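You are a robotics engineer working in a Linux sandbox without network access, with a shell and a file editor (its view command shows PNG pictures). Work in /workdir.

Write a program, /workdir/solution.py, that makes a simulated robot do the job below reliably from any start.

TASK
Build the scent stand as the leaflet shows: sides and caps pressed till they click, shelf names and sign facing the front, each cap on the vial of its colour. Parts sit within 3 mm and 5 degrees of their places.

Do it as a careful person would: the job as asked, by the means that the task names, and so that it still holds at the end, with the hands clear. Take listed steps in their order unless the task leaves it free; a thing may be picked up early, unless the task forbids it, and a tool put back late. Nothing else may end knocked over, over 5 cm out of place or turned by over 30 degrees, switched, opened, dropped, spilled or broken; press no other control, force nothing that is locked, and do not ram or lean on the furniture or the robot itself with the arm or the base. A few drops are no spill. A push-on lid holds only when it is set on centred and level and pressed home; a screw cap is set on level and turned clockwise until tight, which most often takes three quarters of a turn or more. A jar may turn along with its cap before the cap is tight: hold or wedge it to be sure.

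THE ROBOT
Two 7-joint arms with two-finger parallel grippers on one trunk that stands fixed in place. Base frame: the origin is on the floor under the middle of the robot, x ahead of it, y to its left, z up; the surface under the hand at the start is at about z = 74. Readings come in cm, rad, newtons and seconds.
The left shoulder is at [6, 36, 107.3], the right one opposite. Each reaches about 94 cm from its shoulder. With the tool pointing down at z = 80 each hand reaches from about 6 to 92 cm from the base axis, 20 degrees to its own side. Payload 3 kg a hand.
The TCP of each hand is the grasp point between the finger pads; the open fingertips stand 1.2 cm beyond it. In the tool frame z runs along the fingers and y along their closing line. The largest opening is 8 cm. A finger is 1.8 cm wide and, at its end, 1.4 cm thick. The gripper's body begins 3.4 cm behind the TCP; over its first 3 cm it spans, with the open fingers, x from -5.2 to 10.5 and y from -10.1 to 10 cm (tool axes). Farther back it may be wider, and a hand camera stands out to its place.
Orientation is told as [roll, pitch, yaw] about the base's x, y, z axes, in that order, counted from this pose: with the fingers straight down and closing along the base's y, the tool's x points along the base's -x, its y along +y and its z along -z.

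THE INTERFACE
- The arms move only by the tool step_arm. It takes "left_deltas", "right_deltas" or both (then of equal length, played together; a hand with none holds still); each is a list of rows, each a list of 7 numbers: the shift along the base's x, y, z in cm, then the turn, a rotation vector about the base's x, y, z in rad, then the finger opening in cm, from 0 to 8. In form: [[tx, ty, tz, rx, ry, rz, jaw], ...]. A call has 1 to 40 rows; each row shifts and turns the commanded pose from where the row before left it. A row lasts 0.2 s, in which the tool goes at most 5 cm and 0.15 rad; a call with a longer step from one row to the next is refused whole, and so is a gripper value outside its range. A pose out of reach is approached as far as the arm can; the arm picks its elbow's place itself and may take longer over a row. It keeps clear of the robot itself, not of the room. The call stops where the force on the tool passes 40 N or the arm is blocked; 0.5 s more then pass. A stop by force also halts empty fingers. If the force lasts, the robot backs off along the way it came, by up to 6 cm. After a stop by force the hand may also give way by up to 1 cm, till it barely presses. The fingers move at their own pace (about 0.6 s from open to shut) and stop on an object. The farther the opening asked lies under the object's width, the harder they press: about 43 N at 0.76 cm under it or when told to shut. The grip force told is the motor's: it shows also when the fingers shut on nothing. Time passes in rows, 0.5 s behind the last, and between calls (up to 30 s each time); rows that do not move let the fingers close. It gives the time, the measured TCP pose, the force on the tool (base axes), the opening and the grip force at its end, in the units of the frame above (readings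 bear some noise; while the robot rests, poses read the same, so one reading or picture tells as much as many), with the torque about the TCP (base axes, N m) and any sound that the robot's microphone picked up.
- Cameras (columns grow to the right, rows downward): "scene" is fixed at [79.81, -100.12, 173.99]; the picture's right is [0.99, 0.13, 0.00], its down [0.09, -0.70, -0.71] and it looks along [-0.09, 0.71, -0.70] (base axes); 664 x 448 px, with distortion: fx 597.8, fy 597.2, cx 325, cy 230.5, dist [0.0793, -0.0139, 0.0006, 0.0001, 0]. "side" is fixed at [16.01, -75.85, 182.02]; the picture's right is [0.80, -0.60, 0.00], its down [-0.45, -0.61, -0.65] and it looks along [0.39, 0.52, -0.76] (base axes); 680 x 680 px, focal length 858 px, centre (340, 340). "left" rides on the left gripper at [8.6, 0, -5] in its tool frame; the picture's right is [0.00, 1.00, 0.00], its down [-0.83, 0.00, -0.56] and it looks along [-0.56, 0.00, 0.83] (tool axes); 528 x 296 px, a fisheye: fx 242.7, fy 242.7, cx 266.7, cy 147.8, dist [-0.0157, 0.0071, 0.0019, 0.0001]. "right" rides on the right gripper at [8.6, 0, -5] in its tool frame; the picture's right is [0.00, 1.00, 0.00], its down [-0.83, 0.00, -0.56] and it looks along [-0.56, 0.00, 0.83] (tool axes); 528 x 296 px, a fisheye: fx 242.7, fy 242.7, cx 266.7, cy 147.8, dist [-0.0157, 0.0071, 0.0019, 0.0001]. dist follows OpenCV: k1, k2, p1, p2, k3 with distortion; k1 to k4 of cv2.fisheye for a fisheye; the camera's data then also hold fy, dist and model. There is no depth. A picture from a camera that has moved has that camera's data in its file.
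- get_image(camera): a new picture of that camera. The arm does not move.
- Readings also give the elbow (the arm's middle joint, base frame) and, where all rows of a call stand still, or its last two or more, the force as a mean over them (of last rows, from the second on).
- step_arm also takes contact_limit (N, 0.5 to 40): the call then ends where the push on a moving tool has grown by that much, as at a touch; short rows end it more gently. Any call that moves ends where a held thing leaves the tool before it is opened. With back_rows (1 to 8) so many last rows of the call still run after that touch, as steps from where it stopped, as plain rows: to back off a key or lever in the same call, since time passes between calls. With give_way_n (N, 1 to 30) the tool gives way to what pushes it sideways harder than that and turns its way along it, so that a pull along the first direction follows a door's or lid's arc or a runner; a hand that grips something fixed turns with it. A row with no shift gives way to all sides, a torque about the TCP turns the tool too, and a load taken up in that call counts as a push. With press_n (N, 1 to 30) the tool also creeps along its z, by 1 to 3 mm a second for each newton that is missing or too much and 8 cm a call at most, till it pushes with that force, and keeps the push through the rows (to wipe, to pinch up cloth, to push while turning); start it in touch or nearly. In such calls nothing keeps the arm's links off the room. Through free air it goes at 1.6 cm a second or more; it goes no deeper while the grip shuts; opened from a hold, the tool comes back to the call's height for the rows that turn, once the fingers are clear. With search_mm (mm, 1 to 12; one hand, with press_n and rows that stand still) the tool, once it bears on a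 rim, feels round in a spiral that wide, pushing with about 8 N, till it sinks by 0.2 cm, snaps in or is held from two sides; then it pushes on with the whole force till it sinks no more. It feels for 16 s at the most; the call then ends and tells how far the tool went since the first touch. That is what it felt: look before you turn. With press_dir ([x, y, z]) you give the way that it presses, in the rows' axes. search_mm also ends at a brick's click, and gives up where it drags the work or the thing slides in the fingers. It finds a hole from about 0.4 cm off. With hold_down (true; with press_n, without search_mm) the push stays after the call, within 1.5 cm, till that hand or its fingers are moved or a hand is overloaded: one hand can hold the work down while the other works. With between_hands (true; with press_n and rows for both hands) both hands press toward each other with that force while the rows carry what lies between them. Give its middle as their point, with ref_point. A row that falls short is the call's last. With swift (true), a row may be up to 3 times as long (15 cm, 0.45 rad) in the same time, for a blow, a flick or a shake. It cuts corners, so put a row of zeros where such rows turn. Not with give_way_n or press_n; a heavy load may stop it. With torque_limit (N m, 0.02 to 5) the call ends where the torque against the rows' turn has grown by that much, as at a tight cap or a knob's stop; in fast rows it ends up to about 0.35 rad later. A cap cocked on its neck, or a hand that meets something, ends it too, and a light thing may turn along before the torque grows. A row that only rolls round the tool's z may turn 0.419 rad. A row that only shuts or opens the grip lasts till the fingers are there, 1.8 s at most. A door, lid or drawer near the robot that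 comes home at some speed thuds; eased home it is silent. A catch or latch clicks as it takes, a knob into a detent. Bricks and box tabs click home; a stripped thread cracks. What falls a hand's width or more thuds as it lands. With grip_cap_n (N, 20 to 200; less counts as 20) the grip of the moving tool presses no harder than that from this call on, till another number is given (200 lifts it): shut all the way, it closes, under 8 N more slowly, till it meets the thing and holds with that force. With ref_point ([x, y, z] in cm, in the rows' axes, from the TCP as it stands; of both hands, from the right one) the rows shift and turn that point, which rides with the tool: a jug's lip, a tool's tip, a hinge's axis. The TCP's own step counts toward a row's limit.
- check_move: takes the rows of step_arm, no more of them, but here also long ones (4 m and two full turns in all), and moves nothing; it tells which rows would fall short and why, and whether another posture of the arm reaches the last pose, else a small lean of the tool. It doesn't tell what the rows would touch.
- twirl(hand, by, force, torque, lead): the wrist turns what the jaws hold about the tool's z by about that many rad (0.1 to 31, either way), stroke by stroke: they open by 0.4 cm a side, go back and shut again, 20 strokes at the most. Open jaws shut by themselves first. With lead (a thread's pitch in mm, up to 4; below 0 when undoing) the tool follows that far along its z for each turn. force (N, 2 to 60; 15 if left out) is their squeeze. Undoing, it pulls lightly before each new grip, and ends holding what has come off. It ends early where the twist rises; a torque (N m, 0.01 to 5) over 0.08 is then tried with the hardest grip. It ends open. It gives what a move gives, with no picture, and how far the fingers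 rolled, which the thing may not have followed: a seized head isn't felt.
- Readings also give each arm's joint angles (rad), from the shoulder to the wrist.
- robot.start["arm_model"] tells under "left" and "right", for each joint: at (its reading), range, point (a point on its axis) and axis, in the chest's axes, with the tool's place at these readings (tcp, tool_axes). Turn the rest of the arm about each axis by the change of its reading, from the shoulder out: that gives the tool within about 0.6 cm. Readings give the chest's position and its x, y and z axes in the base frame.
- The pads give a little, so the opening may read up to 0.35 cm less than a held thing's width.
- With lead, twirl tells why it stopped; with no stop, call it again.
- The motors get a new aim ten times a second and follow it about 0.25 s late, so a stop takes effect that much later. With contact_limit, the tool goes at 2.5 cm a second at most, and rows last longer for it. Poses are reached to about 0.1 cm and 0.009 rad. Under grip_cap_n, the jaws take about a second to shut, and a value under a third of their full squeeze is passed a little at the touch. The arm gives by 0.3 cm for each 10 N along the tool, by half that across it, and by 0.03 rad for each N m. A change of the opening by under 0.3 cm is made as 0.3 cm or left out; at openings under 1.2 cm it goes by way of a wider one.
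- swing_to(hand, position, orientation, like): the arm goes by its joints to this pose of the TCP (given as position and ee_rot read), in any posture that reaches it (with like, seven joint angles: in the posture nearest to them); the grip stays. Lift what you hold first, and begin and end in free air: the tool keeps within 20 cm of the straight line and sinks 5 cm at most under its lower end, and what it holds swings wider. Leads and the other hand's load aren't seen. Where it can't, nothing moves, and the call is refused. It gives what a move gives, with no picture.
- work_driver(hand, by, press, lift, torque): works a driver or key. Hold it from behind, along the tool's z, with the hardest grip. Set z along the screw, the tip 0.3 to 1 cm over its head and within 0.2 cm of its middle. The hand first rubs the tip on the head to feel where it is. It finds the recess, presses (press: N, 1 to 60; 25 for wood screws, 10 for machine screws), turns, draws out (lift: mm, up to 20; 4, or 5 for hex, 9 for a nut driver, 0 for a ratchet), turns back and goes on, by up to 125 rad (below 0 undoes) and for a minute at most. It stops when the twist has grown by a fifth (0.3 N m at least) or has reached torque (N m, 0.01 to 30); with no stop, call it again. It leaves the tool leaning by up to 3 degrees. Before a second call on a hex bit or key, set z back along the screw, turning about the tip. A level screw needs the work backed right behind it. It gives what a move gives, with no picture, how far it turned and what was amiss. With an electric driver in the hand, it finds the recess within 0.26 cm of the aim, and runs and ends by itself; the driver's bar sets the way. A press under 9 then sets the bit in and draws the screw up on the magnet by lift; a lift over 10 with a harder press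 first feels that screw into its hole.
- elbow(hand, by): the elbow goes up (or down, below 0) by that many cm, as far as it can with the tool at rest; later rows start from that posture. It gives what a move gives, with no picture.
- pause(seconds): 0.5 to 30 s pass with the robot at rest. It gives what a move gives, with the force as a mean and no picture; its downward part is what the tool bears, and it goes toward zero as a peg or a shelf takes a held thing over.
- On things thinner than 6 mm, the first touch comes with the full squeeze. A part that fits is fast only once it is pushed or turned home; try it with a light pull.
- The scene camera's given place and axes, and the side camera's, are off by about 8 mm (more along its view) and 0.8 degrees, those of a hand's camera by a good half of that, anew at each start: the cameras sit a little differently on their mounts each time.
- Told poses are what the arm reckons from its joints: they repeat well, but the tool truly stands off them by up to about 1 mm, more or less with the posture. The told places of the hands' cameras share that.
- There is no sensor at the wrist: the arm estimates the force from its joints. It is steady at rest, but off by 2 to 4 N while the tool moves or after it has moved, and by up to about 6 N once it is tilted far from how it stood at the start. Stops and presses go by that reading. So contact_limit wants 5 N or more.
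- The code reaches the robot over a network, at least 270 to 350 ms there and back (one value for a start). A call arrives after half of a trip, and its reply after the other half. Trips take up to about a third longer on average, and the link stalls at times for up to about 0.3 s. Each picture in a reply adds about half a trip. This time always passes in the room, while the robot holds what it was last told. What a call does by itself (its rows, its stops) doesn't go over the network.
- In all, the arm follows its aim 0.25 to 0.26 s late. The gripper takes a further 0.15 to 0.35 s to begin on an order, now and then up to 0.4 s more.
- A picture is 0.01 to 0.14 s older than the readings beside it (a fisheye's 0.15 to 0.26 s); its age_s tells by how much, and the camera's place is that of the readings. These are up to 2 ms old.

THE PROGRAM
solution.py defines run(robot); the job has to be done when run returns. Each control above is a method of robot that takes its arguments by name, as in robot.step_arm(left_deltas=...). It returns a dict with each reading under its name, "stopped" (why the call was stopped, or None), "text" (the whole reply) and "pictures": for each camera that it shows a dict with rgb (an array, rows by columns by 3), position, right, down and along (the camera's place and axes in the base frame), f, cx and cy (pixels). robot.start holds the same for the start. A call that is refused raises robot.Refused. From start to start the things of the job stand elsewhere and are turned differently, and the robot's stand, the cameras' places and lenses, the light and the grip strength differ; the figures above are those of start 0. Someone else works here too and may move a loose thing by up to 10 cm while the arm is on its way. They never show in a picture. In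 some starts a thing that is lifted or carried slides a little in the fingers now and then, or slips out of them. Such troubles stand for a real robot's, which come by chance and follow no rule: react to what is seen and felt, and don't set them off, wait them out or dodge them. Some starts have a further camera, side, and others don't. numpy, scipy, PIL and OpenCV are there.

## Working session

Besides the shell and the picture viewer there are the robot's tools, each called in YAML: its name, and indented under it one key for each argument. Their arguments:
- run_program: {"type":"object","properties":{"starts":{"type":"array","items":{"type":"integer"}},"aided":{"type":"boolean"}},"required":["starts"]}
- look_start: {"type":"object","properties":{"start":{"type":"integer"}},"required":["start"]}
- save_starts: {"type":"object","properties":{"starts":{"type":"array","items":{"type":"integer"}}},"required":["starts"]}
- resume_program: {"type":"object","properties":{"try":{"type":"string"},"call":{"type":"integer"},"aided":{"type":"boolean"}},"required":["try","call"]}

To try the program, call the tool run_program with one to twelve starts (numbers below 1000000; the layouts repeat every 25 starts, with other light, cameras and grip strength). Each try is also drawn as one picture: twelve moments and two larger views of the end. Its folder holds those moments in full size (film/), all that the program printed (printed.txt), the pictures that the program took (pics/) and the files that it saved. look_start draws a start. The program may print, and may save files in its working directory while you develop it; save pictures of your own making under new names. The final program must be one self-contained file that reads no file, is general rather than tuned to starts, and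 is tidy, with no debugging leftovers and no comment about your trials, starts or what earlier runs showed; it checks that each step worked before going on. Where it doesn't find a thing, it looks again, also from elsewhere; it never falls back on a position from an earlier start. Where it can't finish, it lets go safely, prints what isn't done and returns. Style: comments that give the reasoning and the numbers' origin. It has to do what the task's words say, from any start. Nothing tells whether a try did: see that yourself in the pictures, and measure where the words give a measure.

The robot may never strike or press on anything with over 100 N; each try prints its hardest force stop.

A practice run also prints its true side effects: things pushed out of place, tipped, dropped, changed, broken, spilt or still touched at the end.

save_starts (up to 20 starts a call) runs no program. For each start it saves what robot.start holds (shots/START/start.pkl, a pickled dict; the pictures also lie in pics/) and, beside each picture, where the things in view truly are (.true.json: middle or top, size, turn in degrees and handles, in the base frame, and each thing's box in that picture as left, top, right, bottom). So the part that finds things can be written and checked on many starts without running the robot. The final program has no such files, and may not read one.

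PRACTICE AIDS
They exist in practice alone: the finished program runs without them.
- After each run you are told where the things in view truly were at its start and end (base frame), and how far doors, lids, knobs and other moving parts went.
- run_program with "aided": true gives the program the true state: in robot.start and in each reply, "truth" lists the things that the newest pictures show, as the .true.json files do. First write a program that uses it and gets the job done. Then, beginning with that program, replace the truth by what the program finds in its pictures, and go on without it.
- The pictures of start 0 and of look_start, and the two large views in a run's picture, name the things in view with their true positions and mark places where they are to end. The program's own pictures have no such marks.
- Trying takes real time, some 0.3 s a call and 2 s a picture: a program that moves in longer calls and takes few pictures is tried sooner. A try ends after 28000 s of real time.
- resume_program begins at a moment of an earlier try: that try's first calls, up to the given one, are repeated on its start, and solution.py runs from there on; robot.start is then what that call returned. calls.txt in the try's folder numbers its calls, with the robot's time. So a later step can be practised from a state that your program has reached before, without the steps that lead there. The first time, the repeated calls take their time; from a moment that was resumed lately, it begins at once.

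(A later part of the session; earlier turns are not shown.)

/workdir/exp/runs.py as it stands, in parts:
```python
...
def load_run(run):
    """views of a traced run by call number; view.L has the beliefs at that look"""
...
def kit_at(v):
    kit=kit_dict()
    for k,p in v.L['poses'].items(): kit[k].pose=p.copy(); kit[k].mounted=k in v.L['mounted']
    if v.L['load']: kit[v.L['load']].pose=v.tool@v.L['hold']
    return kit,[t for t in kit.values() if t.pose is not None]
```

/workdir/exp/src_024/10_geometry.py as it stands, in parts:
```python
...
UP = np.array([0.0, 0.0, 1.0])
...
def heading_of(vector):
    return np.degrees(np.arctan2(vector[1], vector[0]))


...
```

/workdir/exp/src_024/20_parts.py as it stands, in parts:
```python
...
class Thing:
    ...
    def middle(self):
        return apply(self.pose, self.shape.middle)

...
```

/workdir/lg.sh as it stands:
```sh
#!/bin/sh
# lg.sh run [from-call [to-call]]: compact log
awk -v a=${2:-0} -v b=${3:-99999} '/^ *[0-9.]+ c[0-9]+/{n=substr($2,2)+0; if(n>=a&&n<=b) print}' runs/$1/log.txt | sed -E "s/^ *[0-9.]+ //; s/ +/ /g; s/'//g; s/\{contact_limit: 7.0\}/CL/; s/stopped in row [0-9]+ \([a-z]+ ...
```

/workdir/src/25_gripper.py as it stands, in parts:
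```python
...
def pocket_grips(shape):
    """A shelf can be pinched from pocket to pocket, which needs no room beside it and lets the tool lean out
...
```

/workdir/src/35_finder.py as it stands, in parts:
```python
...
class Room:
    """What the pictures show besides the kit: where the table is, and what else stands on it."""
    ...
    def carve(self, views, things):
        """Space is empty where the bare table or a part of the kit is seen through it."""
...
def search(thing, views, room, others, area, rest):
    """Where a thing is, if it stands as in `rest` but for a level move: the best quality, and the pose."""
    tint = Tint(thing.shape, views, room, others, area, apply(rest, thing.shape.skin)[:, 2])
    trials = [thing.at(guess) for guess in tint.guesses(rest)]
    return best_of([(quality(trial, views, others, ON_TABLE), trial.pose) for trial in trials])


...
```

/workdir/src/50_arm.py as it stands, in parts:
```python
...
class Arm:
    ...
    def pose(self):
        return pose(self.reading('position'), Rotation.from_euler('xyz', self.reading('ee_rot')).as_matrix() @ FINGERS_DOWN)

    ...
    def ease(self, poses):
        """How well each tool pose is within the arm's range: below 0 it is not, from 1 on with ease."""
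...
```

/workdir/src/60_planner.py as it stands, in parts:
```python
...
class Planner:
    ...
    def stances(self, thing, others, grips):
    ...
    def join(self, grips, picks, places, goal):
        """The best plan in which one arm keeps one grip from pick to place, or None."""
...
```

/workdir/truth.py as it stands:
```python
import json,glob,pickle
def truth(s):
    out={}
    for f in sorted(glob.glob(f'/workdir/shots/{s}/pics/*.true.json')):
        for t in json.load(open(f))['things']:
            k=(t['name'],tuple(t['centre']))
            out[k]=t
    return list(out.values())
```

```bash
cd /workdir && W=220 ./lg.sh 025_start59 36 160; echo; W=220 ./lg.sh 025_start63 100 240
```

```text
c36 marks {board: [20.6, -15.6], brown shelf: [6.7, -.4], pink shelf: [8.6, 0], cream shelf: [5.6, -.6], sign: [-.7, 10.4]}
c36 [[.178 -.023 .244 -.012 .001 -.002], [.076 -.565 .151 -.003 -.005 -.001]]
c36 {board: [61.8 -2.2]-93, rack: [69.6 35.4]-88, left side: [69.7 32.4]-88, right side: [69.5 38.4]-88, brown shelf: [64.2 22.6]11, pink shelf: [77.5 -2.3]-96, cream shelf: [58.9 13.4]-1, sign: [62.0 -18.0]180, orange v
c36 take pink shelf right 1.00 h-6 l20 > h180 l20 grip[0 -.3 2.4][38 0 74]
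c39 fit 39 pink shelf [-.01 -.07 0] [.1 0 -.1] s.73/.68 n285
c41 r CL [77.22 -2.28 76.40] F [1.0 -1.8 1.9] open 6.61 
c42 r [77.22 -2.28 76.42] F [1.5 -1.8 .3] open 5.36 
c44 held 44 pink shelf [0 0 0] [0 .0 0] s.73
c44 set_down right 1.00 h-6 l20 > h180 l20 grip[0 -.3 2.4][38 0 74]
c46 r {hand: right, by: np.float64(32.6609017021882)} [37.81 -.07 84.86] F [-.5 .6 -.6] open 5.35 
c47 held 47 pink shelf [0 0 0] [0 0 0] s.81
c49 r CL [37.86 -.04 76.43] F [.6 -.9 -.7] open 5.35 TOUCH
c50 r [37.87 -.05 76.42] F [.4 -.9 0] open 6.55 
c52 fit 52 pink shelf [-.03 -.11 -.03] [0 -.1 .4] s.74/.66 n285
c52 take left side left 1.00 h2 l0 > h-3 l-0 grip[0 7.8 12.4][62 6 76]
c55 fit 55 left side [-.02 .08 .04] [0 0 -.3] s.86/.64 n107
c57 l CL [77.52 32.74 88.00] F [-1.5 -.7 -.1] open 2.5 
c58 l [77.51 32.72 88.02] F [-1.5 -.8 -.1] open 1.21 
c60 held 60 left side [0 0 0] [0 .0 0] s.86
c60 insert left 1.00 h2 l0 > h-3 l-0 grip[0 7.8 12.4][62 6 76]
c61 l [77.03 30.98 95.85] F [-1.1 -1.2 -.7] open 0 stopped in row 4 (left hand): the held thing left the tool
c62 l [77.03 30.99 95.84] F [-.8 -1.2 -.5] open 0 
c63 l [77.03 30.98 95.84] F [-.8 -1.4 -.5] open 0 
c63 !! insert the left side slipped out of the fingers
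c63 recover
c65 r relax [57.95 -68.01 112.00] F [.5 -.2 0] open 6.55 
c66 l relax [57.94 68.06 112.00] F [-1.2 -1.1 -.8] open 0 
c66 review 
c76 seek left side 
c76 search left side .25 [71.2 39.9 82.7] up[0 -1.0 0] views [68, 71, 74, 76]
c82 search left side .21 [71.4 40.0 82.7] up[0 -1.0 0] views [74, 76, 78, 80, 82]
c104 search left side .27 [63.1 -56.7 81.9] up[0 .0 1.0] views [93, 96, 98, 100, 102, 104]
c111 search left side .27 [62.5 -64.8 82.7] up[0 -1.0 0] views [102, 104, 107, 109, 111]
c111 !! seek the left side is not to be found
c111 checks cream shelf .77/.19, brown shelf .81/.12, right side .00/.10, rack .55/.14
c111 recover
c113 r relax [58.05 -68.01 111.98] F [-.6 -.8 -.3] open 7.96 
c114 l relax [58.02 68.02 111.93] F [-1.1 -.8 -.2] open 7.99 
c114 review 
c122 fit 122 board [-.04 -.01 .09] [0 -.1 .1] s.90/.89 n1425
c122 seek left side 
c122 search left side .52 [84.7 38.9 81.9] up[0 0 1.0] views [116, 118, 120, 122]
c129 search left side .21 [66.0 26.9 81.9] up[0 .0 1.0] views [120, 122, 125, 127, 129]
c151 search left side .29 [61.1 -60.4 74.6] up[1.0 0 0] views [140, 143, 145, 147, 149, 151]
c158 search left side .25 [69.7 -60.9 74.6] up[-1.0 0 0] views [149, 151, 154, 156, 158]
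c158 !! seek the left side is not to be found
c158 checks red cap .91/.06, blue vial .63/.04, sign .82/.14, cream shelf .76/.12
c158 recover
c160 r relax [57.99 -67.95 112.04] F [.8 -.6 -.4] open 7.96 

c100 l relax [67.66 9.41 83.19] F [-1.4 .1 .9] open 0 
c101 take right side left .80 h-174 l-5 > h-90 l-5 grip[0 7.8 12.4][52 8 75]
c103 fit 103 right side [-.07 .19 -.01] [0 .0 -1.5] s.86/.75 n93
c105 l CL [66.71 41.96 87.97] F [.2 .3 0] open 2.5 
c106 l [66.70 41.97 87.98] F [0 .8 .7] open 1.21 
c108 held 108 right side [0 0 0] [0 0 0] s.79
c108 set_down left .80 h-174 l-5 > h-90 l-5 grip[0 7.8 12.4][52 8 75]
c110 held 110 right side [0 0 0] [0 0 0] s.96
c112 l CL [52.58 15.29 87.39] F [-.6 1.1 .9] open 1.21 TOUCH
c113 l [52.58 15.30 87.39] F [-.3 1.2 .6] open 2.5 
c115 fit 115 right side [.08 0 -.06] [0 0 .1] s.88/.72 n92
c115 take right side left .80 h-90 l-35 > h-179 l-35 grip[0 2.7 6.8][69 -8 76]
c117 fit 117 right side [-.03 .05 -.01] [0 0 .0] s.81/.70 n106
c119 l CL [52.56 10.18 81.74] F [-1.5 .2 1.1] open 2.5 
c120 l [52.57 10.18 81.76] F [-1.3 .2 1.0] open 1.21 
c122 held 122 right side [0 0 0] [0 0 0] s.75
c122 insert left .80 h-90 l-35 > h-179 l-35 grip[0 2.7 6.8][69 -8 76]
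c124 l {hand: left, by: np.float64(32.66030618350049)} [71.48 -7.55 89.97] F [-1.8 .6 .6] open 1.21 
c125 held 125 right side [0 0 0] [0 0 0] s.77
c125 fit 125 board+ [-.19 -.07 -.05] [0 -.1 -.1] s.88/.87 n220
c127 l CL [71.36 -7.59 83.40] F [0 .1 1.8] open 1.21 TOUCH
c128 l {P8, gw2} [71.45 -7.53 83.31] F [2.6 2.0 6.4] open 1.21 
c129 l {P10, search_mm: 4} [71.37 -7.59 82.69] F [-.3 -.1 3.6] open 1.21 stopped in row 6 (left hand): it sank and bears again, or is held from two sides went since the first touch: [-.05, -.06, -.61]
c130 l {P30, gw2} [71.45 -7.51 82.57] F [-2.6 5.7 27.8] open 1.21 heard: snap
c131 l [71.43 -7.50 82.56] F [-.9 1.7 2.1] open 2.5 
c132 l relax [71.42 -7.50 82.66] F [-1.4 2.4 .8] open 2.5 
c134 fit 134 board+ [.03 .02 -.01] [0 -.1 .2] s.93/.90 n325
c134 fit 134 right side [.05 .03 -.07] [0 .2 .1] s.83/.73 n101
c134 take brown shelf left 1.00 h-4 l-10 > h-89 l-10 grip[.1 0 1.6][62 1 78]
c136 fit 136 brown shelf [.03 -.04 .02] [0 -.1 -.1] s.88/.83 n204
c138 l CL [62.65 26.84 77.12] F [-1.2 .9 .9] open 6.1 TOUCH
c138 !! take the left arm stopped in row 6 (left hand): the force on the tool changed by as much as was asked; the commanded pose now lies on the rows line, as far along as the tool got
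c138 recover
c140 r relax [58.00 -67.94 112.03] F [.4 -.8 -.8] open 3.09 
c141 l relax [57.96 67.99 112.01] F [-.5 .7 -1.4] open 6.1 
c141 review 
c149 seek brown shelf 
c149 search brown shelf .77 [66.8 24.0 74.9] up[0 0 1.0] views [143, 145, 147, 149]
c154 checks cream shelf .73/.13, rack .90/.38
c154 marks {brown shelf: [.0, .0, .0, .0, -1.7, .0, -1.7, .0, -1.7, -1.4, -1.7, 1.7]}
c154 take brown shelf left 1.00 h-93 l-0 > h-179 l0 grip[0 .0 2.2][62 1 78]
c157 l {hand: left, by: np.float64(32.66030618350049)} [66.79 24.11 82.03] F [-.7 1.2 0] open 6.6 
c158 fit 158 brown shelf [.01 -.10 -.01] [.1 -.1 .2] s.73/.73 n277
c160 l CL [66.78 23.93 76.19] F [-1.6 .5 0] open 6.6 
c161 l [66.77 23.93 76.15] F [-1.4 .5 0] open 5.34 
c163 held 163 brown shelf [0 .00 0] [0 .0 0] s.65
c163 insert left 1.00 h-93 l-0 > h-179 l0 grip[0 .0 2.2][62 1 78]
c165 l {hand: left, by: np.float64(32.66030618350049)} [62.45 .79 86.97] F [-1.8 -.3 -.5] open 5.32 
c166 held 166 brown shelf [0 0 0] [0 0 0] s.75
c166 fit 166 board+ [.06 .03 -.05] [.1 0 .0] s.88/.85 n313
c168 l CL [62.56 .89 79.76] F [-1.1 .1 2.4] open 5.32 
c169 l {P8, gw2} [62.56 .89 79.76] F [-.4 -.1 7.0] open 5.32 
c170 l [62.54 .90 79.76] F [-1.1 -.2 1.2] open 6.53 
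c171 l relax [62.55 .88 79.85] F [-.9 .9 -.6] open 6.53 
c173 fit 173 board+ [.03 -.04 .04] [.1 -.1 -.2] s.71/.62 n399
c173 fit 173 brown shelf [.02 -.07 .02] [.5 -.2 -.6] s.65/.59 n256
c173 take pink shelf left .67 h60 l-8 > h1 l-8 grip[0 .1 2.3][68 1 81]
c175 l {hand: left, by: np.float64(32.66030618350049)} [70.90 1.11 88.33] F [-1.3 .6 1.0] open 6.53 
c176 fit 176 pink shelf [.03 .01 -.07] [0 0 -.2] s.87/.75 n179
c178 l CL [70.97 1.11 77.97] F [-1.7 .3 -.4] open 6.53 
c179 l [70.98 1.12 78.00] F [-.7 1.2 -.2] open 5.34 
c181 held 181 pink shelf [0 0 0] [0 0 .0] s.49
c181 insert left .67 h60 l-8 > h1 l-8 grip[0 .1 2.3][68 1 81]
c183 held 183 pink shelf [0 .00 0] [0 0 .0] s.55
c183 fit 183 board+ [-.05 .11 .03] [0 0 .1] s.40/.36 n304
c183 !! insert the stand is not where it was
c183 recover
c185 r relax [57.98 -68.03 112.02] F [.1 .8 .1] open 7.97 
c186 l relax [57.98 67.96 112.01] F [-.8 .8 -1.5] open 5.34 
c186 review 
c194 fit 194 board+ [-.02 .09 -.04] [-.1 .1 .1] s.62/.57 n2445
c194 seek brown shelf 
c194 search brown shelf .18 [62.4 .8 78.1] up[0 -.2 1.0] views [188, 190, 192, 194]
c200 search brown shelf .15 [62.2 .9 78.2] up[0 -.4 .9] views [192, 194, 196, 198, 200]
c210 search brown shelf .25 [99.2 -9.4 74.9] up[0 .0 1.0] views [200, 202, 204, 206, 208, 210]
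c216 search brown shelf .19 [97.6 -9.3 74.9] up[0 0 1.0] views [208, 210, 212, 214, 216]
c216 !! seek the brown shelf is not to be found
c216 checks red cap .87/.07, orange cap .87/.03, cream shelf .79/.12, brown shelf .18/.27
c216 recover
c218 r relax [58.00 -67.96 111.98] F [-.2 -.3 -.9] open 7.97 
c219 l relax [58.03 68.01 111.97] F [-1.7 1.5 -1.5] open 5.32 
c219 review 
c219 seek brown shelf 
c219 search brown shelf 0 False views []
c229 search brown shelf .26 [99.1 -4.8 74.9] up[0 0 1.0] views [221, 223, 225, 227, 229]
c235 search brown shelf .21 [97.7 -6.0 74.9] up[0 .0 1.0] views [227, 229, 231, 233, 235]
c235 !! seek the brown shelf is not to be found
c235 recover
c237 r relax [58.01 -68.03 112.02] F [.9 -.8 0] open 7.97 
c238 l relax [58.03 68.00 112.01] F [-2.1 1.0 -3.3] open 5.32 
c238 review 
c238 seek brown shelf 
c238 search brown shelf 0 False views []
```

View /workdir/runs/025_start63/film.png

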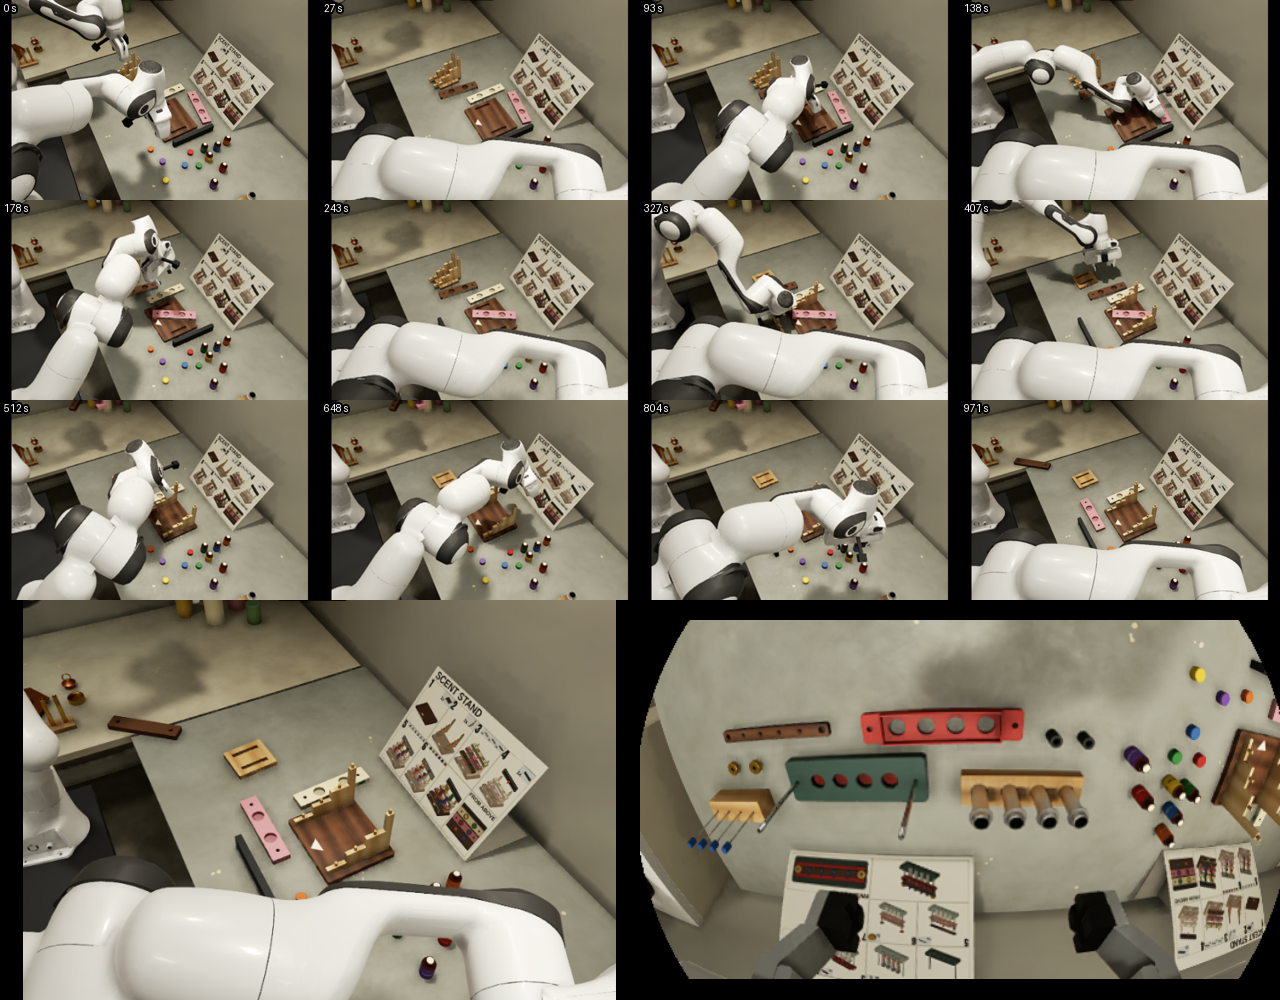

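```bash
cd /workdir && cat mont.py | head -30; ls runs/025_start63/*.jpg | tr '\n' ' ' | sed 's#runs/025_start63/##g'; python - <<'E'
import cv2,numpy as np
fs=['runs/025_start63/fit176.jpg','runs/025_start63/held181.jpg','runs/025_start63/held183.jpg','runs/025_start58/held075.jpg']
ims=[cv2.resize(cv2.imread(f),(792,444)) for f in fs]
cv2.imwrite('v/a.png',np.vstack([np.hstack(ims[:2]),np.hstack(ims[2:])]))
E
for r in runs/02[245]_start*; do awk -v r=$r '/ take (left|right) side/{g=$0; sub(/.*grip/,"",g); sub(/\].*/,"]",g); if(p) print p; p=g" ok"} /!! (take|insert|set_down).*side.*(slid|slipped|shifted)/{sub(/ ok/," SLIP "r,p)} END{print p}' $r/log.txt; done | sed 's/-0.0/0.0/g' | sort | uniq -c
```

```text
import sys
from PIL import Image, ImageDraw
# mont.py out cols scale files...
out=sys.argv[1]; cols=int(sys.argv[2]); s=float(sys.argv[3]); fs=sys.argv[4:]
ims=[Image.open(f).convert('RGB') for f in fs]
ims=[i.resize((int(i.width*s),int(i.height*s)),Image.BICUBIC) for i in ims]
w=max(i.width for i in ims); h=max(i.height for i in ims)
rows=(len(ims)+cols-1)//cols
M=Image.new('RGB',(w*cols,h*rows))
for k,i in enumerate(ims):
    ImageDraw.Draw(i).text((3,3),'/'.join(fs[k].split('/')[-3:]),fill=(255,255,0))
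    M.paste(i,(k%cols*w,k//cols*h))
M.save(out)
fit039.jpg fit059.jpg fit064.jpg fit076.jpg fit079.jpg fit086.jpg fit094.jpg fit096.jpg fit103.jpg fit115.jpg fit117.jpg fit125.jpg fit134.jpg fit136.jpg fit158.jpg fit166.jpg fit173.jpg fit176.jpg fit183.jpg fit194.jpg fit339.jpg held044.jpg held069.jpg held071.jpg held084.jpg held086.jpg held108.jpg held110.jpg held122.jpg held125.jpg held163.jpg held166.jpg held181.jpg held183.jpg held334.jpg       1 [-1.1 -2.3 1.9] ok
     18 [0.0 -2.4 3.8] ok
      1 [0.0 2.7 6.8] SLIP runs/022_start15
     15 [0.0 2.7 6.8] ok
      1 [0.0 7.8 12.4] SLIP runs/022_start12
      1 [0.0 7.8 12.4] SLIP runs/022_start15
      2 [0.0 7.8 12.4] SLIP runs/025_start54
      1 [0.0 7.8 12.4] SLIP runs/025_start58
      1 [0.0 7.8 12.4] SLIP runs/025_start59
     48 [0.0 7.8 12.4] ok
      1 [0.7 7.8 11.0] ok
```

View /workdir/v/a.png

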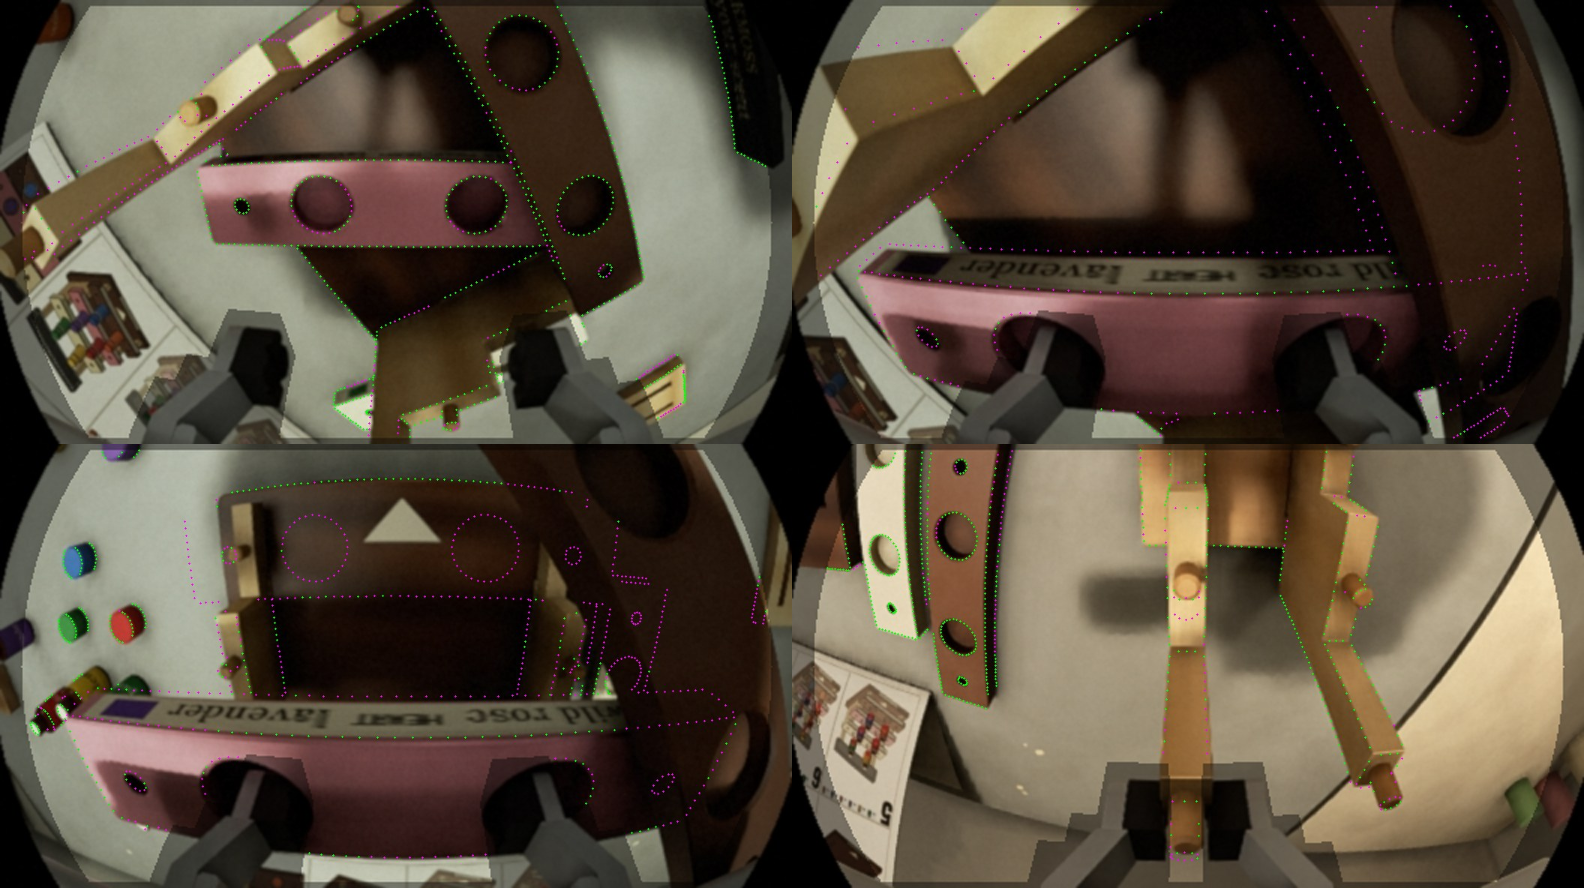

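```bash
cd /workdir && ls exp; cat exp/t_seek.py; cat exp/ck.py; cat exp/sub.py
```

```text
base0.py
ck.py
dims.py
fit0.pkl
fitted.pkl
geo.py
lib.py
lint.py
ortho.py
runs.py
src_017
src_022
src_024
sub.py
survey.py
t_basin.py
t_capmark.py
t_col.py
t_cream.py
t_crop.py
t_dbg.py
t_dbg2.py
t_dbg3.py
t_dbg4.py
t_drop.py
t_face.py
t_find.py
t_fit.py
t_flip.py
t_fore.py
t_held.py
t_held2.py
t_j.py
t_mark.py
t_plan.py
t_plan2.py
t_plan3.py
t_prof.py
t_rect.py
t_review.py
t_seek.py
t_sheen.py
t_slides.py
t_stat.py
t_survey.py
t_swivel.py
t_tab.py
trace.py
from exp.runs import *
import re
# replays every logged search of a fallen thing
for run in sys.argv[1:]:
    arms,V,D=load_run(run); room=Room([v for n,v in V.items() if n<23]); done=set()
    lines=open(f'runs/{run}/log.txt').read().split('\n'); prev=''
    for line in lines:
        m=re.search(r'c(\d+) +search (.*?) ([\d.]+) \[(.*?)\] up\[(.*?)\] views \[(.*)\]',line)
        if m and int(m[1])>36 and len(m[6].split(','))<5:
            views=[V[int(n)] for n in m[6].split(',')]; kit,things=kit_at(views[-1]); t=kit[m[2]]; others=[x for x in things if x is not t]
            before=max(n for n in V if n<views[0].number and m[2] in V[n].L['poses']); last=V[before].L['poses'][m[2]]; t0=time.time()
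            q,P=search_fallen(t,views,room,others,area_around(apply(last,t.shape.middle),22),[last,t.home])
            print(run[4:],m[1],m[2],'old',m[3],m[4],'up',m[5],'NEW %.2f'%q,P is not None and (t.at(P).middle.round(1),P[2,:3].round(1)),'%.0fs'%(time.time()-t0),flush=True)
from exp.runs import *
def load_job(path):
    ck=pickle.load(open(path,'rb'))
    class R: Refused=Exception; start=ck['start']
    j=Job.__new__(Job); j.link=Link(R); j.arms=[Arm(j.link,s) for s in('right','left')]; j.board,j.parts=make_kit(); j.rack=Thing('rack',rack_shape()); j.subject=None
    j.room=Room.__new__(Room); vars(j.room).update(ck['room']); j.planner=Planner(j.arms,j.room)
    for t,st in zip([j.board,j.rack]+j.parts,ck['things']): t.pose,t.mounted,t.pushes=st
    for a,st in zip(j.arms,ck['arms']): a.mount,a.aim,a.jaw,a.strained=st
    return j
def sub(f,old,new):
    f='/workdir/src/'+f; s=open(f).read(); assert s.count(old)==1,(f,old,s.count(old)); open(f,'w').write(s.replace(old,new))
def between(f,a,b):
    s=open('/workdir/src/'+f).read(); i=s.index(a); return s[i:s.index(b,i)]
```

```bash
cd /workdir && ls runs/025_start59/pics | sed -n '1,200p' | tr '\n' ' ' | cut -c1-900; python mont.py v/a.png 2 1.5 $(ls runs/025_start59/pics/*.png | grep -E '/0?(68|71|74|76|78|80)_' | head -6)
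```

```text
000_left.json 000_left.png 000_right.json 000_right.png 000_scene.json 000_scene.png 000_side.json 000_side.png 004_right.json 004_right.png 006_right.json 006_right.png 009_right.json 009_right.png 012_right.json 012_right.png 014_right.json 014_right.png 018_left.json 018_left.png 021_left.json 021_left.png 023_left.json 023_left.png 026_left.json 026_left.png 028_left.json 028_left.png 032_right.json 032_right.png 035_right.json 035_right.png 038_right.json 038_right.png 042_left.json 042_left.png 044_left.json 044_left.png 047_left.json 047_left.png 051_right.json 051_right.png 057_right.json 057_right.png 061_right.json 061_right.png 067_right.json 067_right.png 071_left.json 071_left.png 077_left.json 077_left.png 086_left.json 086_left.png 090_right.json 090_right.png 093_left.json 093_left.png 096_left.json 096_left.png 099_left.json 099_left.png 101_left.json 101_left.png 103_le
```

```bash
cd /workdir && cat exp/runs.py; cat exp/t_crop.py; cat exp/t_review.py; python -m exp.t_crop 025_start59 69.5 35 82 16 v/a.png 68 71 74 76 78 80
```

```text
from exp.lib import *
import json,os
from PIL import Image
def load_run(run):
    """views of a traced run by call number; view.L has the beliefs at that look"""
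    s=int(run.split('start')[1]); D=pickle.load(open(f'/workdir/runs/{run}/looks.pkl','rb')); views={}
    ck=sorted(glob.glob(f'/workdir/runs/{run}/ck*.pkl'))
    class R: Refused=Exception; start=pickle.load(open(ck[0],'rb'))['start'] if ck else FakeRobot(s).start
    link=Link(R); arms={k:Arm(link,k) for k in('left','right')}
    files=sorted((f for f in glob.glob(f'/workdir/runs/{run}/pics/*.png') if not os.path.basename(f).startswith('000')),key=lambda f:int(os.path.basename(f).split('_')[0]))
    files=files[len(files)-len(D['looks']):]
    for (n,L),f in zip(D['looks'].items(),files):
        j=json.load(open(f[:-4]+'.json')); j['rgb']=np.array(Image.open(f).convert('RGB')); a=arms[L['side']]; assert L['side'] in f
        a.mount=inverse(a.told_mount)@L['mount']; v=View(a,j,L['tool'],L['opening']); v.L=L; v.number=n; views[n]=v
    return arms,views,D
def kit_at(v):
    kit=kit_dict()
    for k,p in v.L['poses'].items(): kit[k].pose=p.copy(); kit[k].mounted=k in v.L['mounted']
    if v.L['load']: kit[v.L['load']].pose=v.tool@v.L['hold']
    return kit,[t for t in kit.values() if t.pose is not None]
from exp.runs import *
# t_crop run x y z half out n n n
run=sys.argv[1]; P=np.array([float(v) for v in sys.argv[2:5]]); half=float(sys.argv[5]); arms,V,D=load_run(run); tiles=[]
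for n in map(int,sys.argv[7:]):
    v=V[n]; u=v.project(P); r=half*243/np.linalg.norm(v.camera[:3,3]-P)
    M=np.array([[120/r,0,120-u[0]*120/r],[0,120/r,120-u[1]*120/r]]); im=cv2.warpAffine(v.rgb,M,(240,240),flags=cv2.INTER_CUBIC)
    cv2.putText(im,str(n),(3,14),0,.5,(255,255,0),1); tiles.append(im)
while len(tiles)%6 and len(tiles)>6: tiles.append(tiles[0]*0)
save(sys.argv[6],np.vstack([np.hstack(tiles[k:k+6]) for k in range(0,len(tiles),6)]))
from exp.runs import *
for run,ns in [('019_start3',[363,366,369,372]),('019_start8',[390,392,395,398]),('019_start9',[408,410,412,415]),('019_start1',[307,309,311,313]),('019_start8',[160,163,165,167]),('019_start9',[134,137,140,143])]:
    arms,V,D=load_run(run); views=[V[n] for n in ns]; kit,things=kit_at(views[0]); stand=[t for t in things if t.mounted]
    fit(views,[Body(stand,Scene.NEAR_SLACK)],things,Scene.NEAR_REACHES)
    out=[];neg=[]
    for t in list(kit.values())[2:]:
        others=[x for x in things if x is not t]
        if t.mounted:
            tw=t.at(t.pose); sh=shown_share(tw,views,others+[tw]); q=quality(tw,views,others,np.repeat([0.1,0.02],3),(3,2.5)); out.append('%s%s %.2f/%.1f(%.2f)'%(t.name[:2],t.kind[0],q,tw.gap_to(t.pose),sh))
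        elif all(b.mounted for b in t.bearers):
            tw=t.at(t.home); q=quality(tw,views,others,np.repeat([0.1,0.02],3),(3,2.5)); neg.append('%s%s %.2f'%(t.name[:2],t.kind[0],q))
    print(run,' '.join(out),'\n   NEG',' '.join(neg))
```

View /workdir/v/a.png

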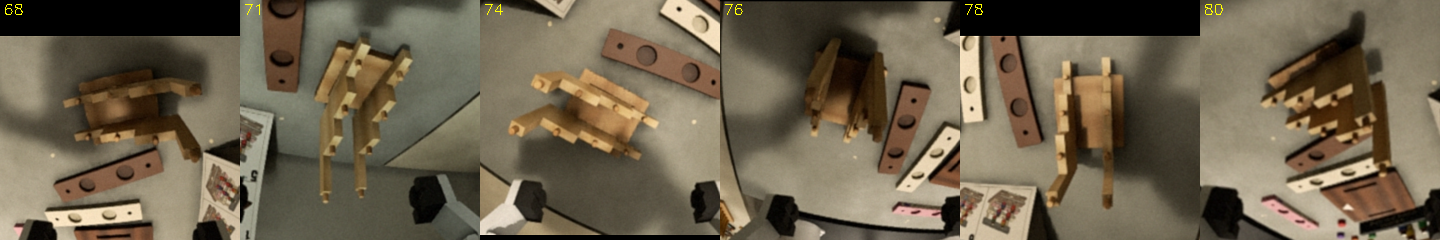

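```bash
cd /workdir && W=200 ./lg.sh 025_start52 37 62; W=200 ./lg.sh 025_start63 37 62;  sed -n '40,48p' runs/025_start52/calls.txt | cut -c1-250; ls runs/025_start52/*.jpg | head -3
```

```text
c39 r {hand: right, by: np.float64(32.6558815529454)} [86.19 -5.23 89.42] F [.6 -.4 .2] open 6.6 
c40 fit 40 pink shelf [-.02 -.12 .03] [0 .0 -.1] s.98/.96 n167
c42 r CL [86.12 -5.33 76.34] F [.9 -.8 -.9] open 6.6 
c43 r [86.22 -5.28 76.66] F [-.6 0 .5] open 4.75 stopped in row 4 (right hand): F passed its limit at 40 N (the readings are from after the stop)
c45 held 45 pink shelf [0 0 .00] [0 .0 0] s.90
c45 set_down right .33 h-180 l-32 > h0 l-32 grip[0 -.4 2.4][40 -2 74]
c46 r [68.39 -4.26 93.56] F [1.1 .9 -.6] open 0 stopped in row 19 (right hand): the held thing left the tool heard: thud
c47 r [68.37 -4.24 93.59] F [1.0 .9 -.6] open 0 
c48 r [68.37 -4.24 93.58] F [.9 .9 -.5] open 0 
c48 !! set_down the pink shelf slipped out of the fingers
c48 recover
c50 r relax [58.01 -68.00 111.96] F [0 -.5 -.2] open 0 
c51 l relax [57.99 68.02 111.99] F [-.8 -.4 0] open 8.0 
c51 review 
c60 fit 60 board [.06 -.07 .08] [.1 0 0] s.85/.84 n1358
c60 seek pink shelf 
c60 search pink shelf .81 [70.6 -2.3 76.7] up[0 0 1.0] views [53, 55, 57, 60]
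c62 checks blue vial .56/.04, sign .77/.19, cream shelf .75/.19
c62 marks {pink shelf: [.0, -1.6, .0, 1.1, .0, -3.2, .0, 2.8]}
c62 take pink shelf right 1.00 h-156 l-10 > h90 l-10 grip[.2 0 1.8][42 0 74]
c38 l {hand: left, by: np.float64(32.66030618350049)} [85.60 1.18 85.93] F [-1.4 .3 .7] open 6.6 
c39 fit 39 pink shelf [-.05 -.04 .03] [0 .0 .2] s.93/.89 n147
c41 l CL [85.49 1.19 76.47] F [-1.1 .2 2.5] open 6.6 
c42 l [85.57 1.20 76.72] F [.3 -1.0 5.3] open 4.74 
c44 held 44 pink shelf [-.21 .01 -.18] [-.1 -1.6 -.3] s.89
c44 set_down left .13 h170 l-32 > h0 l-32 grip[0 -.4 2.4][45 8 74]
c45 l [69.41 3.80 93.33] F [.2 1.2 .9] open 2.98 stopped in row 20 (left hand): the held thing left the tool heard: thud
c46 l [69.40 3.76 93.36] F [-1.1 -.7 .9] open 0 
c47 l [69.40 3.76 93.36] F [-1.2 -.6 1.0] open 0 
c47 !! set_down the pink shelf slipped out of the fingers
c47 recover
c49 r relax [58.05 -67.98 112.03] F [.6 1.4 -.6] open 8.01 
c50 l relax [57.99 67.97 112.01] F [-.5 .6 .2] open 0 
c50 review 
c59 fit 59 board [.07 .01 .11] [0 .1 0] s.86/.85 n1360
c59 seek pink shelf 
c59 search pink shelf .81 [70.9 1.0 76.7] up[0 0 1.0] views [52, 54, 57, 59]
c61 checks orange cap .87/.03, sign .80/.15, cream shelf .75/.12
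c61 marks {pink shelf: [.0, -.3, .0, 1.0, .0, -2.0, .0, 2.7]}
c61 take sign right .74 h180 l-5 > h90 l-5 grip[0 .0 3.6][45 0 74]
40 142.7 s get_image
41 145.5 s step_arm
42 149.5 s step_arm
43 151.1 s step_arm
44 152.8 s step_arm
45 153.2 s get_image
46 158.3 s step_arm
47 159.4 s step_arm
48 160.4 s step_arm
runs/025_start52/fit040.jpg
runs/025_start52/fit060.jpg
runs/025_start52/fit066.jpg
```

```bash
cd /workdir && cat > exp/t_pocket.py <<'E'
import re,glob,sys
rows=[]
for f in sorted(glob.glob('runs/02*_start*/log.txt')+glob.glob('runs/019*_start*/log.txt')):
    L=open(f).read().split('\n')
    for i,l in enumerate(L):
        m=re.search(r'c(\d+) take (\w+) shelf (\w+) ([\d.]+) h(-?\d+) l(-?\d+) > h(-?\d+) l(-?\d+) grip\[(.*?)\]',l)
        if not m: continue
        j=i+1; seg=[]
        while j<len(L) and not re.search(r'c\d+ (take|recover|review)',L[j]): seg.append(L[j]); j+=1
        opens=[float(x) for s in seg for x in re.findall(r'open ([\d.]+)',s)]
        if not opens or abs(opens[0]-6.1)<.15 or opens[0]<4: continue
        k=[n for n,s in enumerate(seg) if ' held ' in s]
        if not k: continue
        op=[float(x) for s in seg[:k[0]] for x in re.findall(r'open ([\d.]+)',s)][-1]
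        bad=[s.split('!!')[1][:50] for s in seg if '!!' in s]
        rows.append((abs(int(m[6])),'end' if abs(float(m[9].split()[0]))>5 else 'mid',op,f.split('/')[1][:3]+'/'+f.split('start')[1].split('/')[0],m[2],m[4],m[5],m[6],bad))
from itertools import groupby
rows.sort()
for k,g in groupby(rows,key=lambda r:r[:2]):
    g=list(g); print(k,len(g),' '.join('%.2f%s'%(r[2],('('+r[3]+' h'+r[6]+' '+r[5]+(' BAD' if r[8] else '')+')') if r[8] or k[0]>20 else '') for r in g))
E
python exp/t_pocket.py; cat exp/t_plan.py; cat exp/lib.py
```

```text
(0, 'end') 2 5.63 5.64
(0, 'mid') 11 5.29 5.30 5.30 5.31 5.32 5.32 5.32 5.32 5.32 5.33 5.34
(4, 'end') 1 5.65
(4, 'mid') 28 5.29 5.30 5.31(022/12 h-6 1.00 BAD) 5.31 5.31 5.31 5.31 5.31 5.32 5.32(022/1 h-99 0.58 BAD) 5.32 5.32 5.32 5.32 5.32 5.32 5.32 5.32 5.32 5.32 5.33 5.33 5.33 5.33 5.33 5.34 5.34 6.51
(8, 'mid') 13 5.31(025/60 h-90 0.60 BAD) 5.32 5.32 5.33 5.33 5.34 5.34 5.34 5.34 5.34 5.34(025/63 h60 0.67 BAD) 5.35(022/1 h-95 0.68 BAD) 5.35
(12, 'end') 1 5.62
(12, 'mid') 7 5.32(024/30 h0 0.80 BAD) 5.32 5.33(022/7 h-87 0.80 BAD) 5.34 5.34 5.35 5.36
(16, 'mid') 11 5.33 5.33 5.33 5.33 5.34 5.35 5.36 5.36 5.36 5.36 5.37
(20, 'end') 9 5.63 5.63 5.65 5.66 5.66 5.66 5.66 5.67 5.67
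(20, 'mid') 17 4.73 4.73 5.34 5.34 5.34 5.35 5.35 5.35 5.35 5.35 5.36 5.36 5.36 5.36 5.37(019/9 h89 1.00 BAD) 5.37 5.37
(24, 'end') 1 5.67(022/13 h-10 0.20 BAD)
(24, 'mid') 1 4.76(022/1 h1 0.14)
(28, 'mid') 2 4.74(022/7 h93 0.80) 4.75(019/8 h90 0.80)
(32, 'mid') 4 4.72(019/1 h-179 0.20) 4.74(025/63 h170 0.13 BAD) 4.75(022/2 h-180 0.33) 4.75(025/52 h-180 0.33 BAD)
from exp.lib import *
class R:
    clutter=np.full((87,133),74.)
    def over_table(p,m): return p[...,0]>R.edge+m
for s in map(int,sys.argv[1:]):
    arms=fake_arms(s); kit=true_kit(s); P=Planner(list(arms.values()),R); T=[t for t in kit.values() if t.pose is not None]; out=[]; t0=time.time()
    R.edge=kit['pink shelf'].pose[0,3]+7-61; parts=T[2:]
    def n(t): return t.name[:2]+t.kind[:3]
    for i,t in enumerate(parts):
        O=[o for o in T if o is not t]; then=[o for o in T if o not in parts[:i+1]]+[e.at(e.home) for e in parts[:i]]
        pk=P.picks(t,O); now,later=(x[1].scores.max(initial=0) for x in (pk,P.picks(t,then)))
        if later<min(.5,now):
            p=P.staging(t,O,*pk,others_then=then); out.append('early %s %.2f>%.2f %s'%(n(t),later,now,p and '%.2f'%(p.score)))
            if p: t.pose=p.goal
    for t in parts:
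        O=[o for o in T if o is not t]; p=P.homeward(t,O)(t.pose)
        if p is None or p.score<=.35:
            d=P.staging(t,O,*P.picks(t,O),others_then=O); out.append('%s:%s via %s'%(n(t),p and '%.2f'%p.score,d and '%.2f f%.1f'%(d.score,d.grip.flaw)))
        elif p.score<.55 or p.grip.flaw>.2 and t.kind in('side','shelf'): out.append('%s:%s%.2f%s'%(n(t),p.arm.side[0],p.score,'f%.2f'%p.grip.flaw if t.kind in('side','shelf') else ''))
        t.pose=t.home; t.mounted=True
    b=kit['board'].pose; print(s,round(heading_of(b[:3,0])),*out,'%.0fs'%(time.time()-t0),sep=' | ',flush=True)
"""scratch: loads the src files as one namespace"""
import glob, pickle, sys, time
sys.path.insert(0,'/workdir')
for _f in sorted(glob.glob('/workdir/src/*.py')): exec(compile(open(_f).read(),_f,'exec'))
from truth import truth
class FakeRobot:
    class Refused(Exception): pass
    def __init__(s,n): s.start=pickle.load(open(f'/workdir/shots/{n%25}/start.pkl','rb'))
def save(f,im): cv2.imwrite(f,np.ascontiguousarray(np.clip(im,0,255).astype(np.uint8)[:,:,::-1]))
def fake_arms(s):
    link=Link(FakeRobot(s)); return {k:Arm(link,k) for k in('left','right')}
def load_survey(s,run='005'):
    arms=fake_arms(s); raw=pickle.load(open(glob.glob(f'/workdir/runs/{run}_start{s}/views.pkl')[0],'rb'))
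    return arms,[View(arms[side],p,T,o) for side,p,T,o in raw]
def kit_dict():
    b,parts=make_kit(); return {t.name:t for t in [b,Thing('rack',rack_shape())]+parts}
def true_kit(s):
    kit=kit_dict(); n=0; sides=[]
    for t in truth(s):
        name={'stand board':'board','name board':'sign'}.get(t['name'],t['name']); z=74
        if name=='stepped side': name=('left side','right side')[n]; n+=1; z=75.6; sides.append(t)
        if name in kit: kit[name].pose=pose((*t['centre'][:2],z),about('z',t['yaw']))
    if len(sides)==2: kit['rack'].pose=pose((*np.mean([t['centre'][:2] for t in sides],0),74),about('z',sides[0]['yaw']))
    return kit
def overlay(v,things,scale=2):
    im=cv2.resize(v.rgb*(0.6+0.4*v.usable[...,None]).astype(np.float32),None,fx=scale,fy=scale,interpolation=cv2.INTER_CUBIC)
    P,N,I=v.edge_samples(things)
    if len(P):
        off,w=v.edge_offsets(P,N,2.5)
        for u,o,ww in zip((v.project(P)+.5)*scale-.5,off,w): cv2.circle(im,(int(round(u[0])),int(round(u[1]))),int(scale>1.7),(0,255,0) if abs(o)<1 and ww>.1 else (255,0,255),-1)
    return im
```

```bash
cd /workdir && grep -h "take pink" runs/025_start5[1238]/log.txt runs/025_start6[035]/log.txt | cut -c1-110; cat > exp/t_far.py <<'E'
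from exp.runs import *
for run in sys.argv[1:]:
    arms,V,D=load_run(run); sv=[v for n,v in V.items() if n<23]; near=[v for n,v in V.items() if 23<=n<=36]
    first=V[min(n for n in V if n>36)]; kit,things=kit_at(first); room=Room(sv); room.carve(sv,things); room.carve(near,things)
    t=kit['pink shelf']; others=[x for x in things if x is not t]; A=[arms['right'],arms['left']]
    print(run,t.middle.round(1),round(heading_of(t.pose[:3,0])))
    x0=int(t.middle[0]-18); y0=int(t.middle[1]+66)
    for x in range(x0+2,min(87,x0+16),2): print('  x%d'%(x+18),' '.join('%2d'%(room.clutter[x,y]-74) for y in range(y0-22,y0+23,2)))
    G=pocket_grips(t.shape); P=Planner(A,room); S=P.stances(t,others,G)
    for k,arm in enumerate(A):
        for b in range(6):
            gs=G[b*17:b*17+17]; sc=S.scores[k,b*17:b*17+17]; e=arm.ease(np.array([t.pose@g.tool for g in gs]))
            if (e>0).any(): print('  ',arm.side[0],'x%4.1f'%(gs[8].tool[0,3]),'h%4.0f'%heading_of(np.cross((t.pose@gs[8].tool)[:3,1],UP)),' '.join('%d:%.2f/%.2f'%(l,ee,s) for l,ee,s in zip(range(-32,33,4),e,sc) if ee>0).replace('0.','.'))
E
python -m exp.t_far 025_start52 025_start63
```

```text
 127.0 c36 take pink shelf right 0.56 h1 l20 > h180 l20 grip[8.1 -0.3 2.4][45 -5 74]
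 331.2 c118 take pink shelf left 1.00 h-180 l4 > h3 l4 grip[-0.0 -0.1 2.2][69 -9 81]
 119.3 c36 take pink shelf right 0.33 h-180 l-32 > h0 l-32 grip[0.0 -0.4 2.4][40 -2 74]
 202.2 c62 take pink shelf right 1.00 h-156 l-10 > h90 l-10 grip[0.2 0.0 1.8][42 0 74]
 475.0 c184 take pink shelf right 1.00 h90 l-15 > h161 l-15 grip[0.2 0.0 1.6][68 -2 81]
 122.3 c36 take pink shelf right 0.64 h1 l20 > h180 l20 grip[8.1 -0.3 2.4][48 0 74]
 325.7 c118 take pink shelf right 1.00 h-178 l4 > h0 l4 grip[-0.0 -0.1 2.2][70 -3 81]
 124.3 c36 take pink shelf right 0.77 h-1 l20 > h180 l20 grip[8.1 -0.3 2.4][45 2 74]
 123.8 c36 take pink shelf right 0.68 h3 l20 > h180 l20 grip[-0.0 -0.3 2.4][42 -5 74]
 315.6 c113 take pink shelf left 1.00 h180 l4 > h-5 l4 grip[-0.0 -0.1 2.2][66 -8 81]
 117.2 c36 take pink shelf left 0.13 h170 l-32 > h0 l-32 grip[0.0 -0.4 2.4][45 8 74]
 456.3 c173 take pink shelf left 0.67 h60 l-8 > h1 l-8 grip[0.0 0.1 2.3][68 1 81]
 118.5 c36 take pink shelf right 0.80 h1 l20 > h180 l20 grip[-0.0 0.3 2.4][45 2 74]
 389.4 c150 take pink shelf right 1.00 h90 l-5 > h92 l-5 grip[-0.1 0.0 2.0][67 -3 81]
025_start52 [86.5 -5.2 74.9] -90
  x88  0  0  0  0  0  0  0  0  0  0  0  0  0  0  0  0  0  0  0  0  0  0  0
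  x90  0  0  0  0  0  0  0  0  0  0  0  0  0  0  0  0  0  0 13  0  0  4  0
  x92  0  0  0  0  0  0 16  0  1  0  0  0  0  0 10  0  0  0  0 12 13  7  9
  x94  0  0  4 16 16 16 16  0 12 12  0  0  0 10 10 10 18  4 10 15 10  7  4
  x96  0  1 18 15 15 15 15 15 10 12 12 12  4  9 10 10 18  3  9 13 10  9  4
  x98  0  4 13 16 15 15 15  9 10 10 10 10  6  7  9  9 18  3  0  9  9 12  4
  x100  0  4  4 16 15 15 19  9  9  9 10  9  6  7  7  7 18  3  0  7  7  7  6
   r x 0.0 h   0 28:.14/.00 32:.33/.00
   r x 0.0 h-180 -32:.33/.33 -28:.14/.14
   r x 8.1 h   0 16:.17/.00 20:.49/.00 24:.77/.00 28:.98/.00 32:.52/.00
   r x 8.1 h-180 -32:.52/.00 -28:.98/.00 -24:.77/.00 -20:.49/.00 -16:.17/.00
   l x-8.1 h   0 32:.07/.00
   l x-8.1 h-180 -32:.07/.00
025_start63 [86.   1.2 74.9] -100
  x87  0  0  0  0  0  0  0  0  0  0  0  0  0  0  0  0  0  0  0  0  0  0  0
  x89  0  0  0  0  0  0  0  0  0  0  0  0  0  0  0  0  0  0  0  0  0  0  0
  x91  0  0  1 10 12  1  1  0  1  0  0  0  0 19  0  0  0  0  0  0  0  0  0
  x93  0  0  7  9  0  0  0  0  0  0  0  0  1 10 10  0  1  1 18 15  9  4  1
  x95  0  4 15 15 15 19 19  0 12 12 12  0  0 10 19  7  6  0 16 18 19 18 15
  x97  6 15 15 15 19 19 19 10 10 12 12  6  9  9 10 19  4  3 15 13 13  6 15
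  x99  4 15 15 15 19 19 19  9 10 10 10  6  7  9  9  9  6  3  9  9 13  7 15
   r x 8.1 h -10 20:.26/.00 24:.50/.00 28:.70/.00 32:.84/.00
   r x 8.1 h 170 -32:.84/.00 -28:.70/.00 -24:.50/.00 -20:.26/.00
   l x 0.0 h -10 32:.13/.00
   l x 0.0 h 170 -32:.13/.13
   l x-8.1 h -10 24:.19/.19 28:.45/.00 32:.63/.00
   l x-8.1 h 170 -32:.63/.00 -28:.45/.00 -24:.19/.00
```

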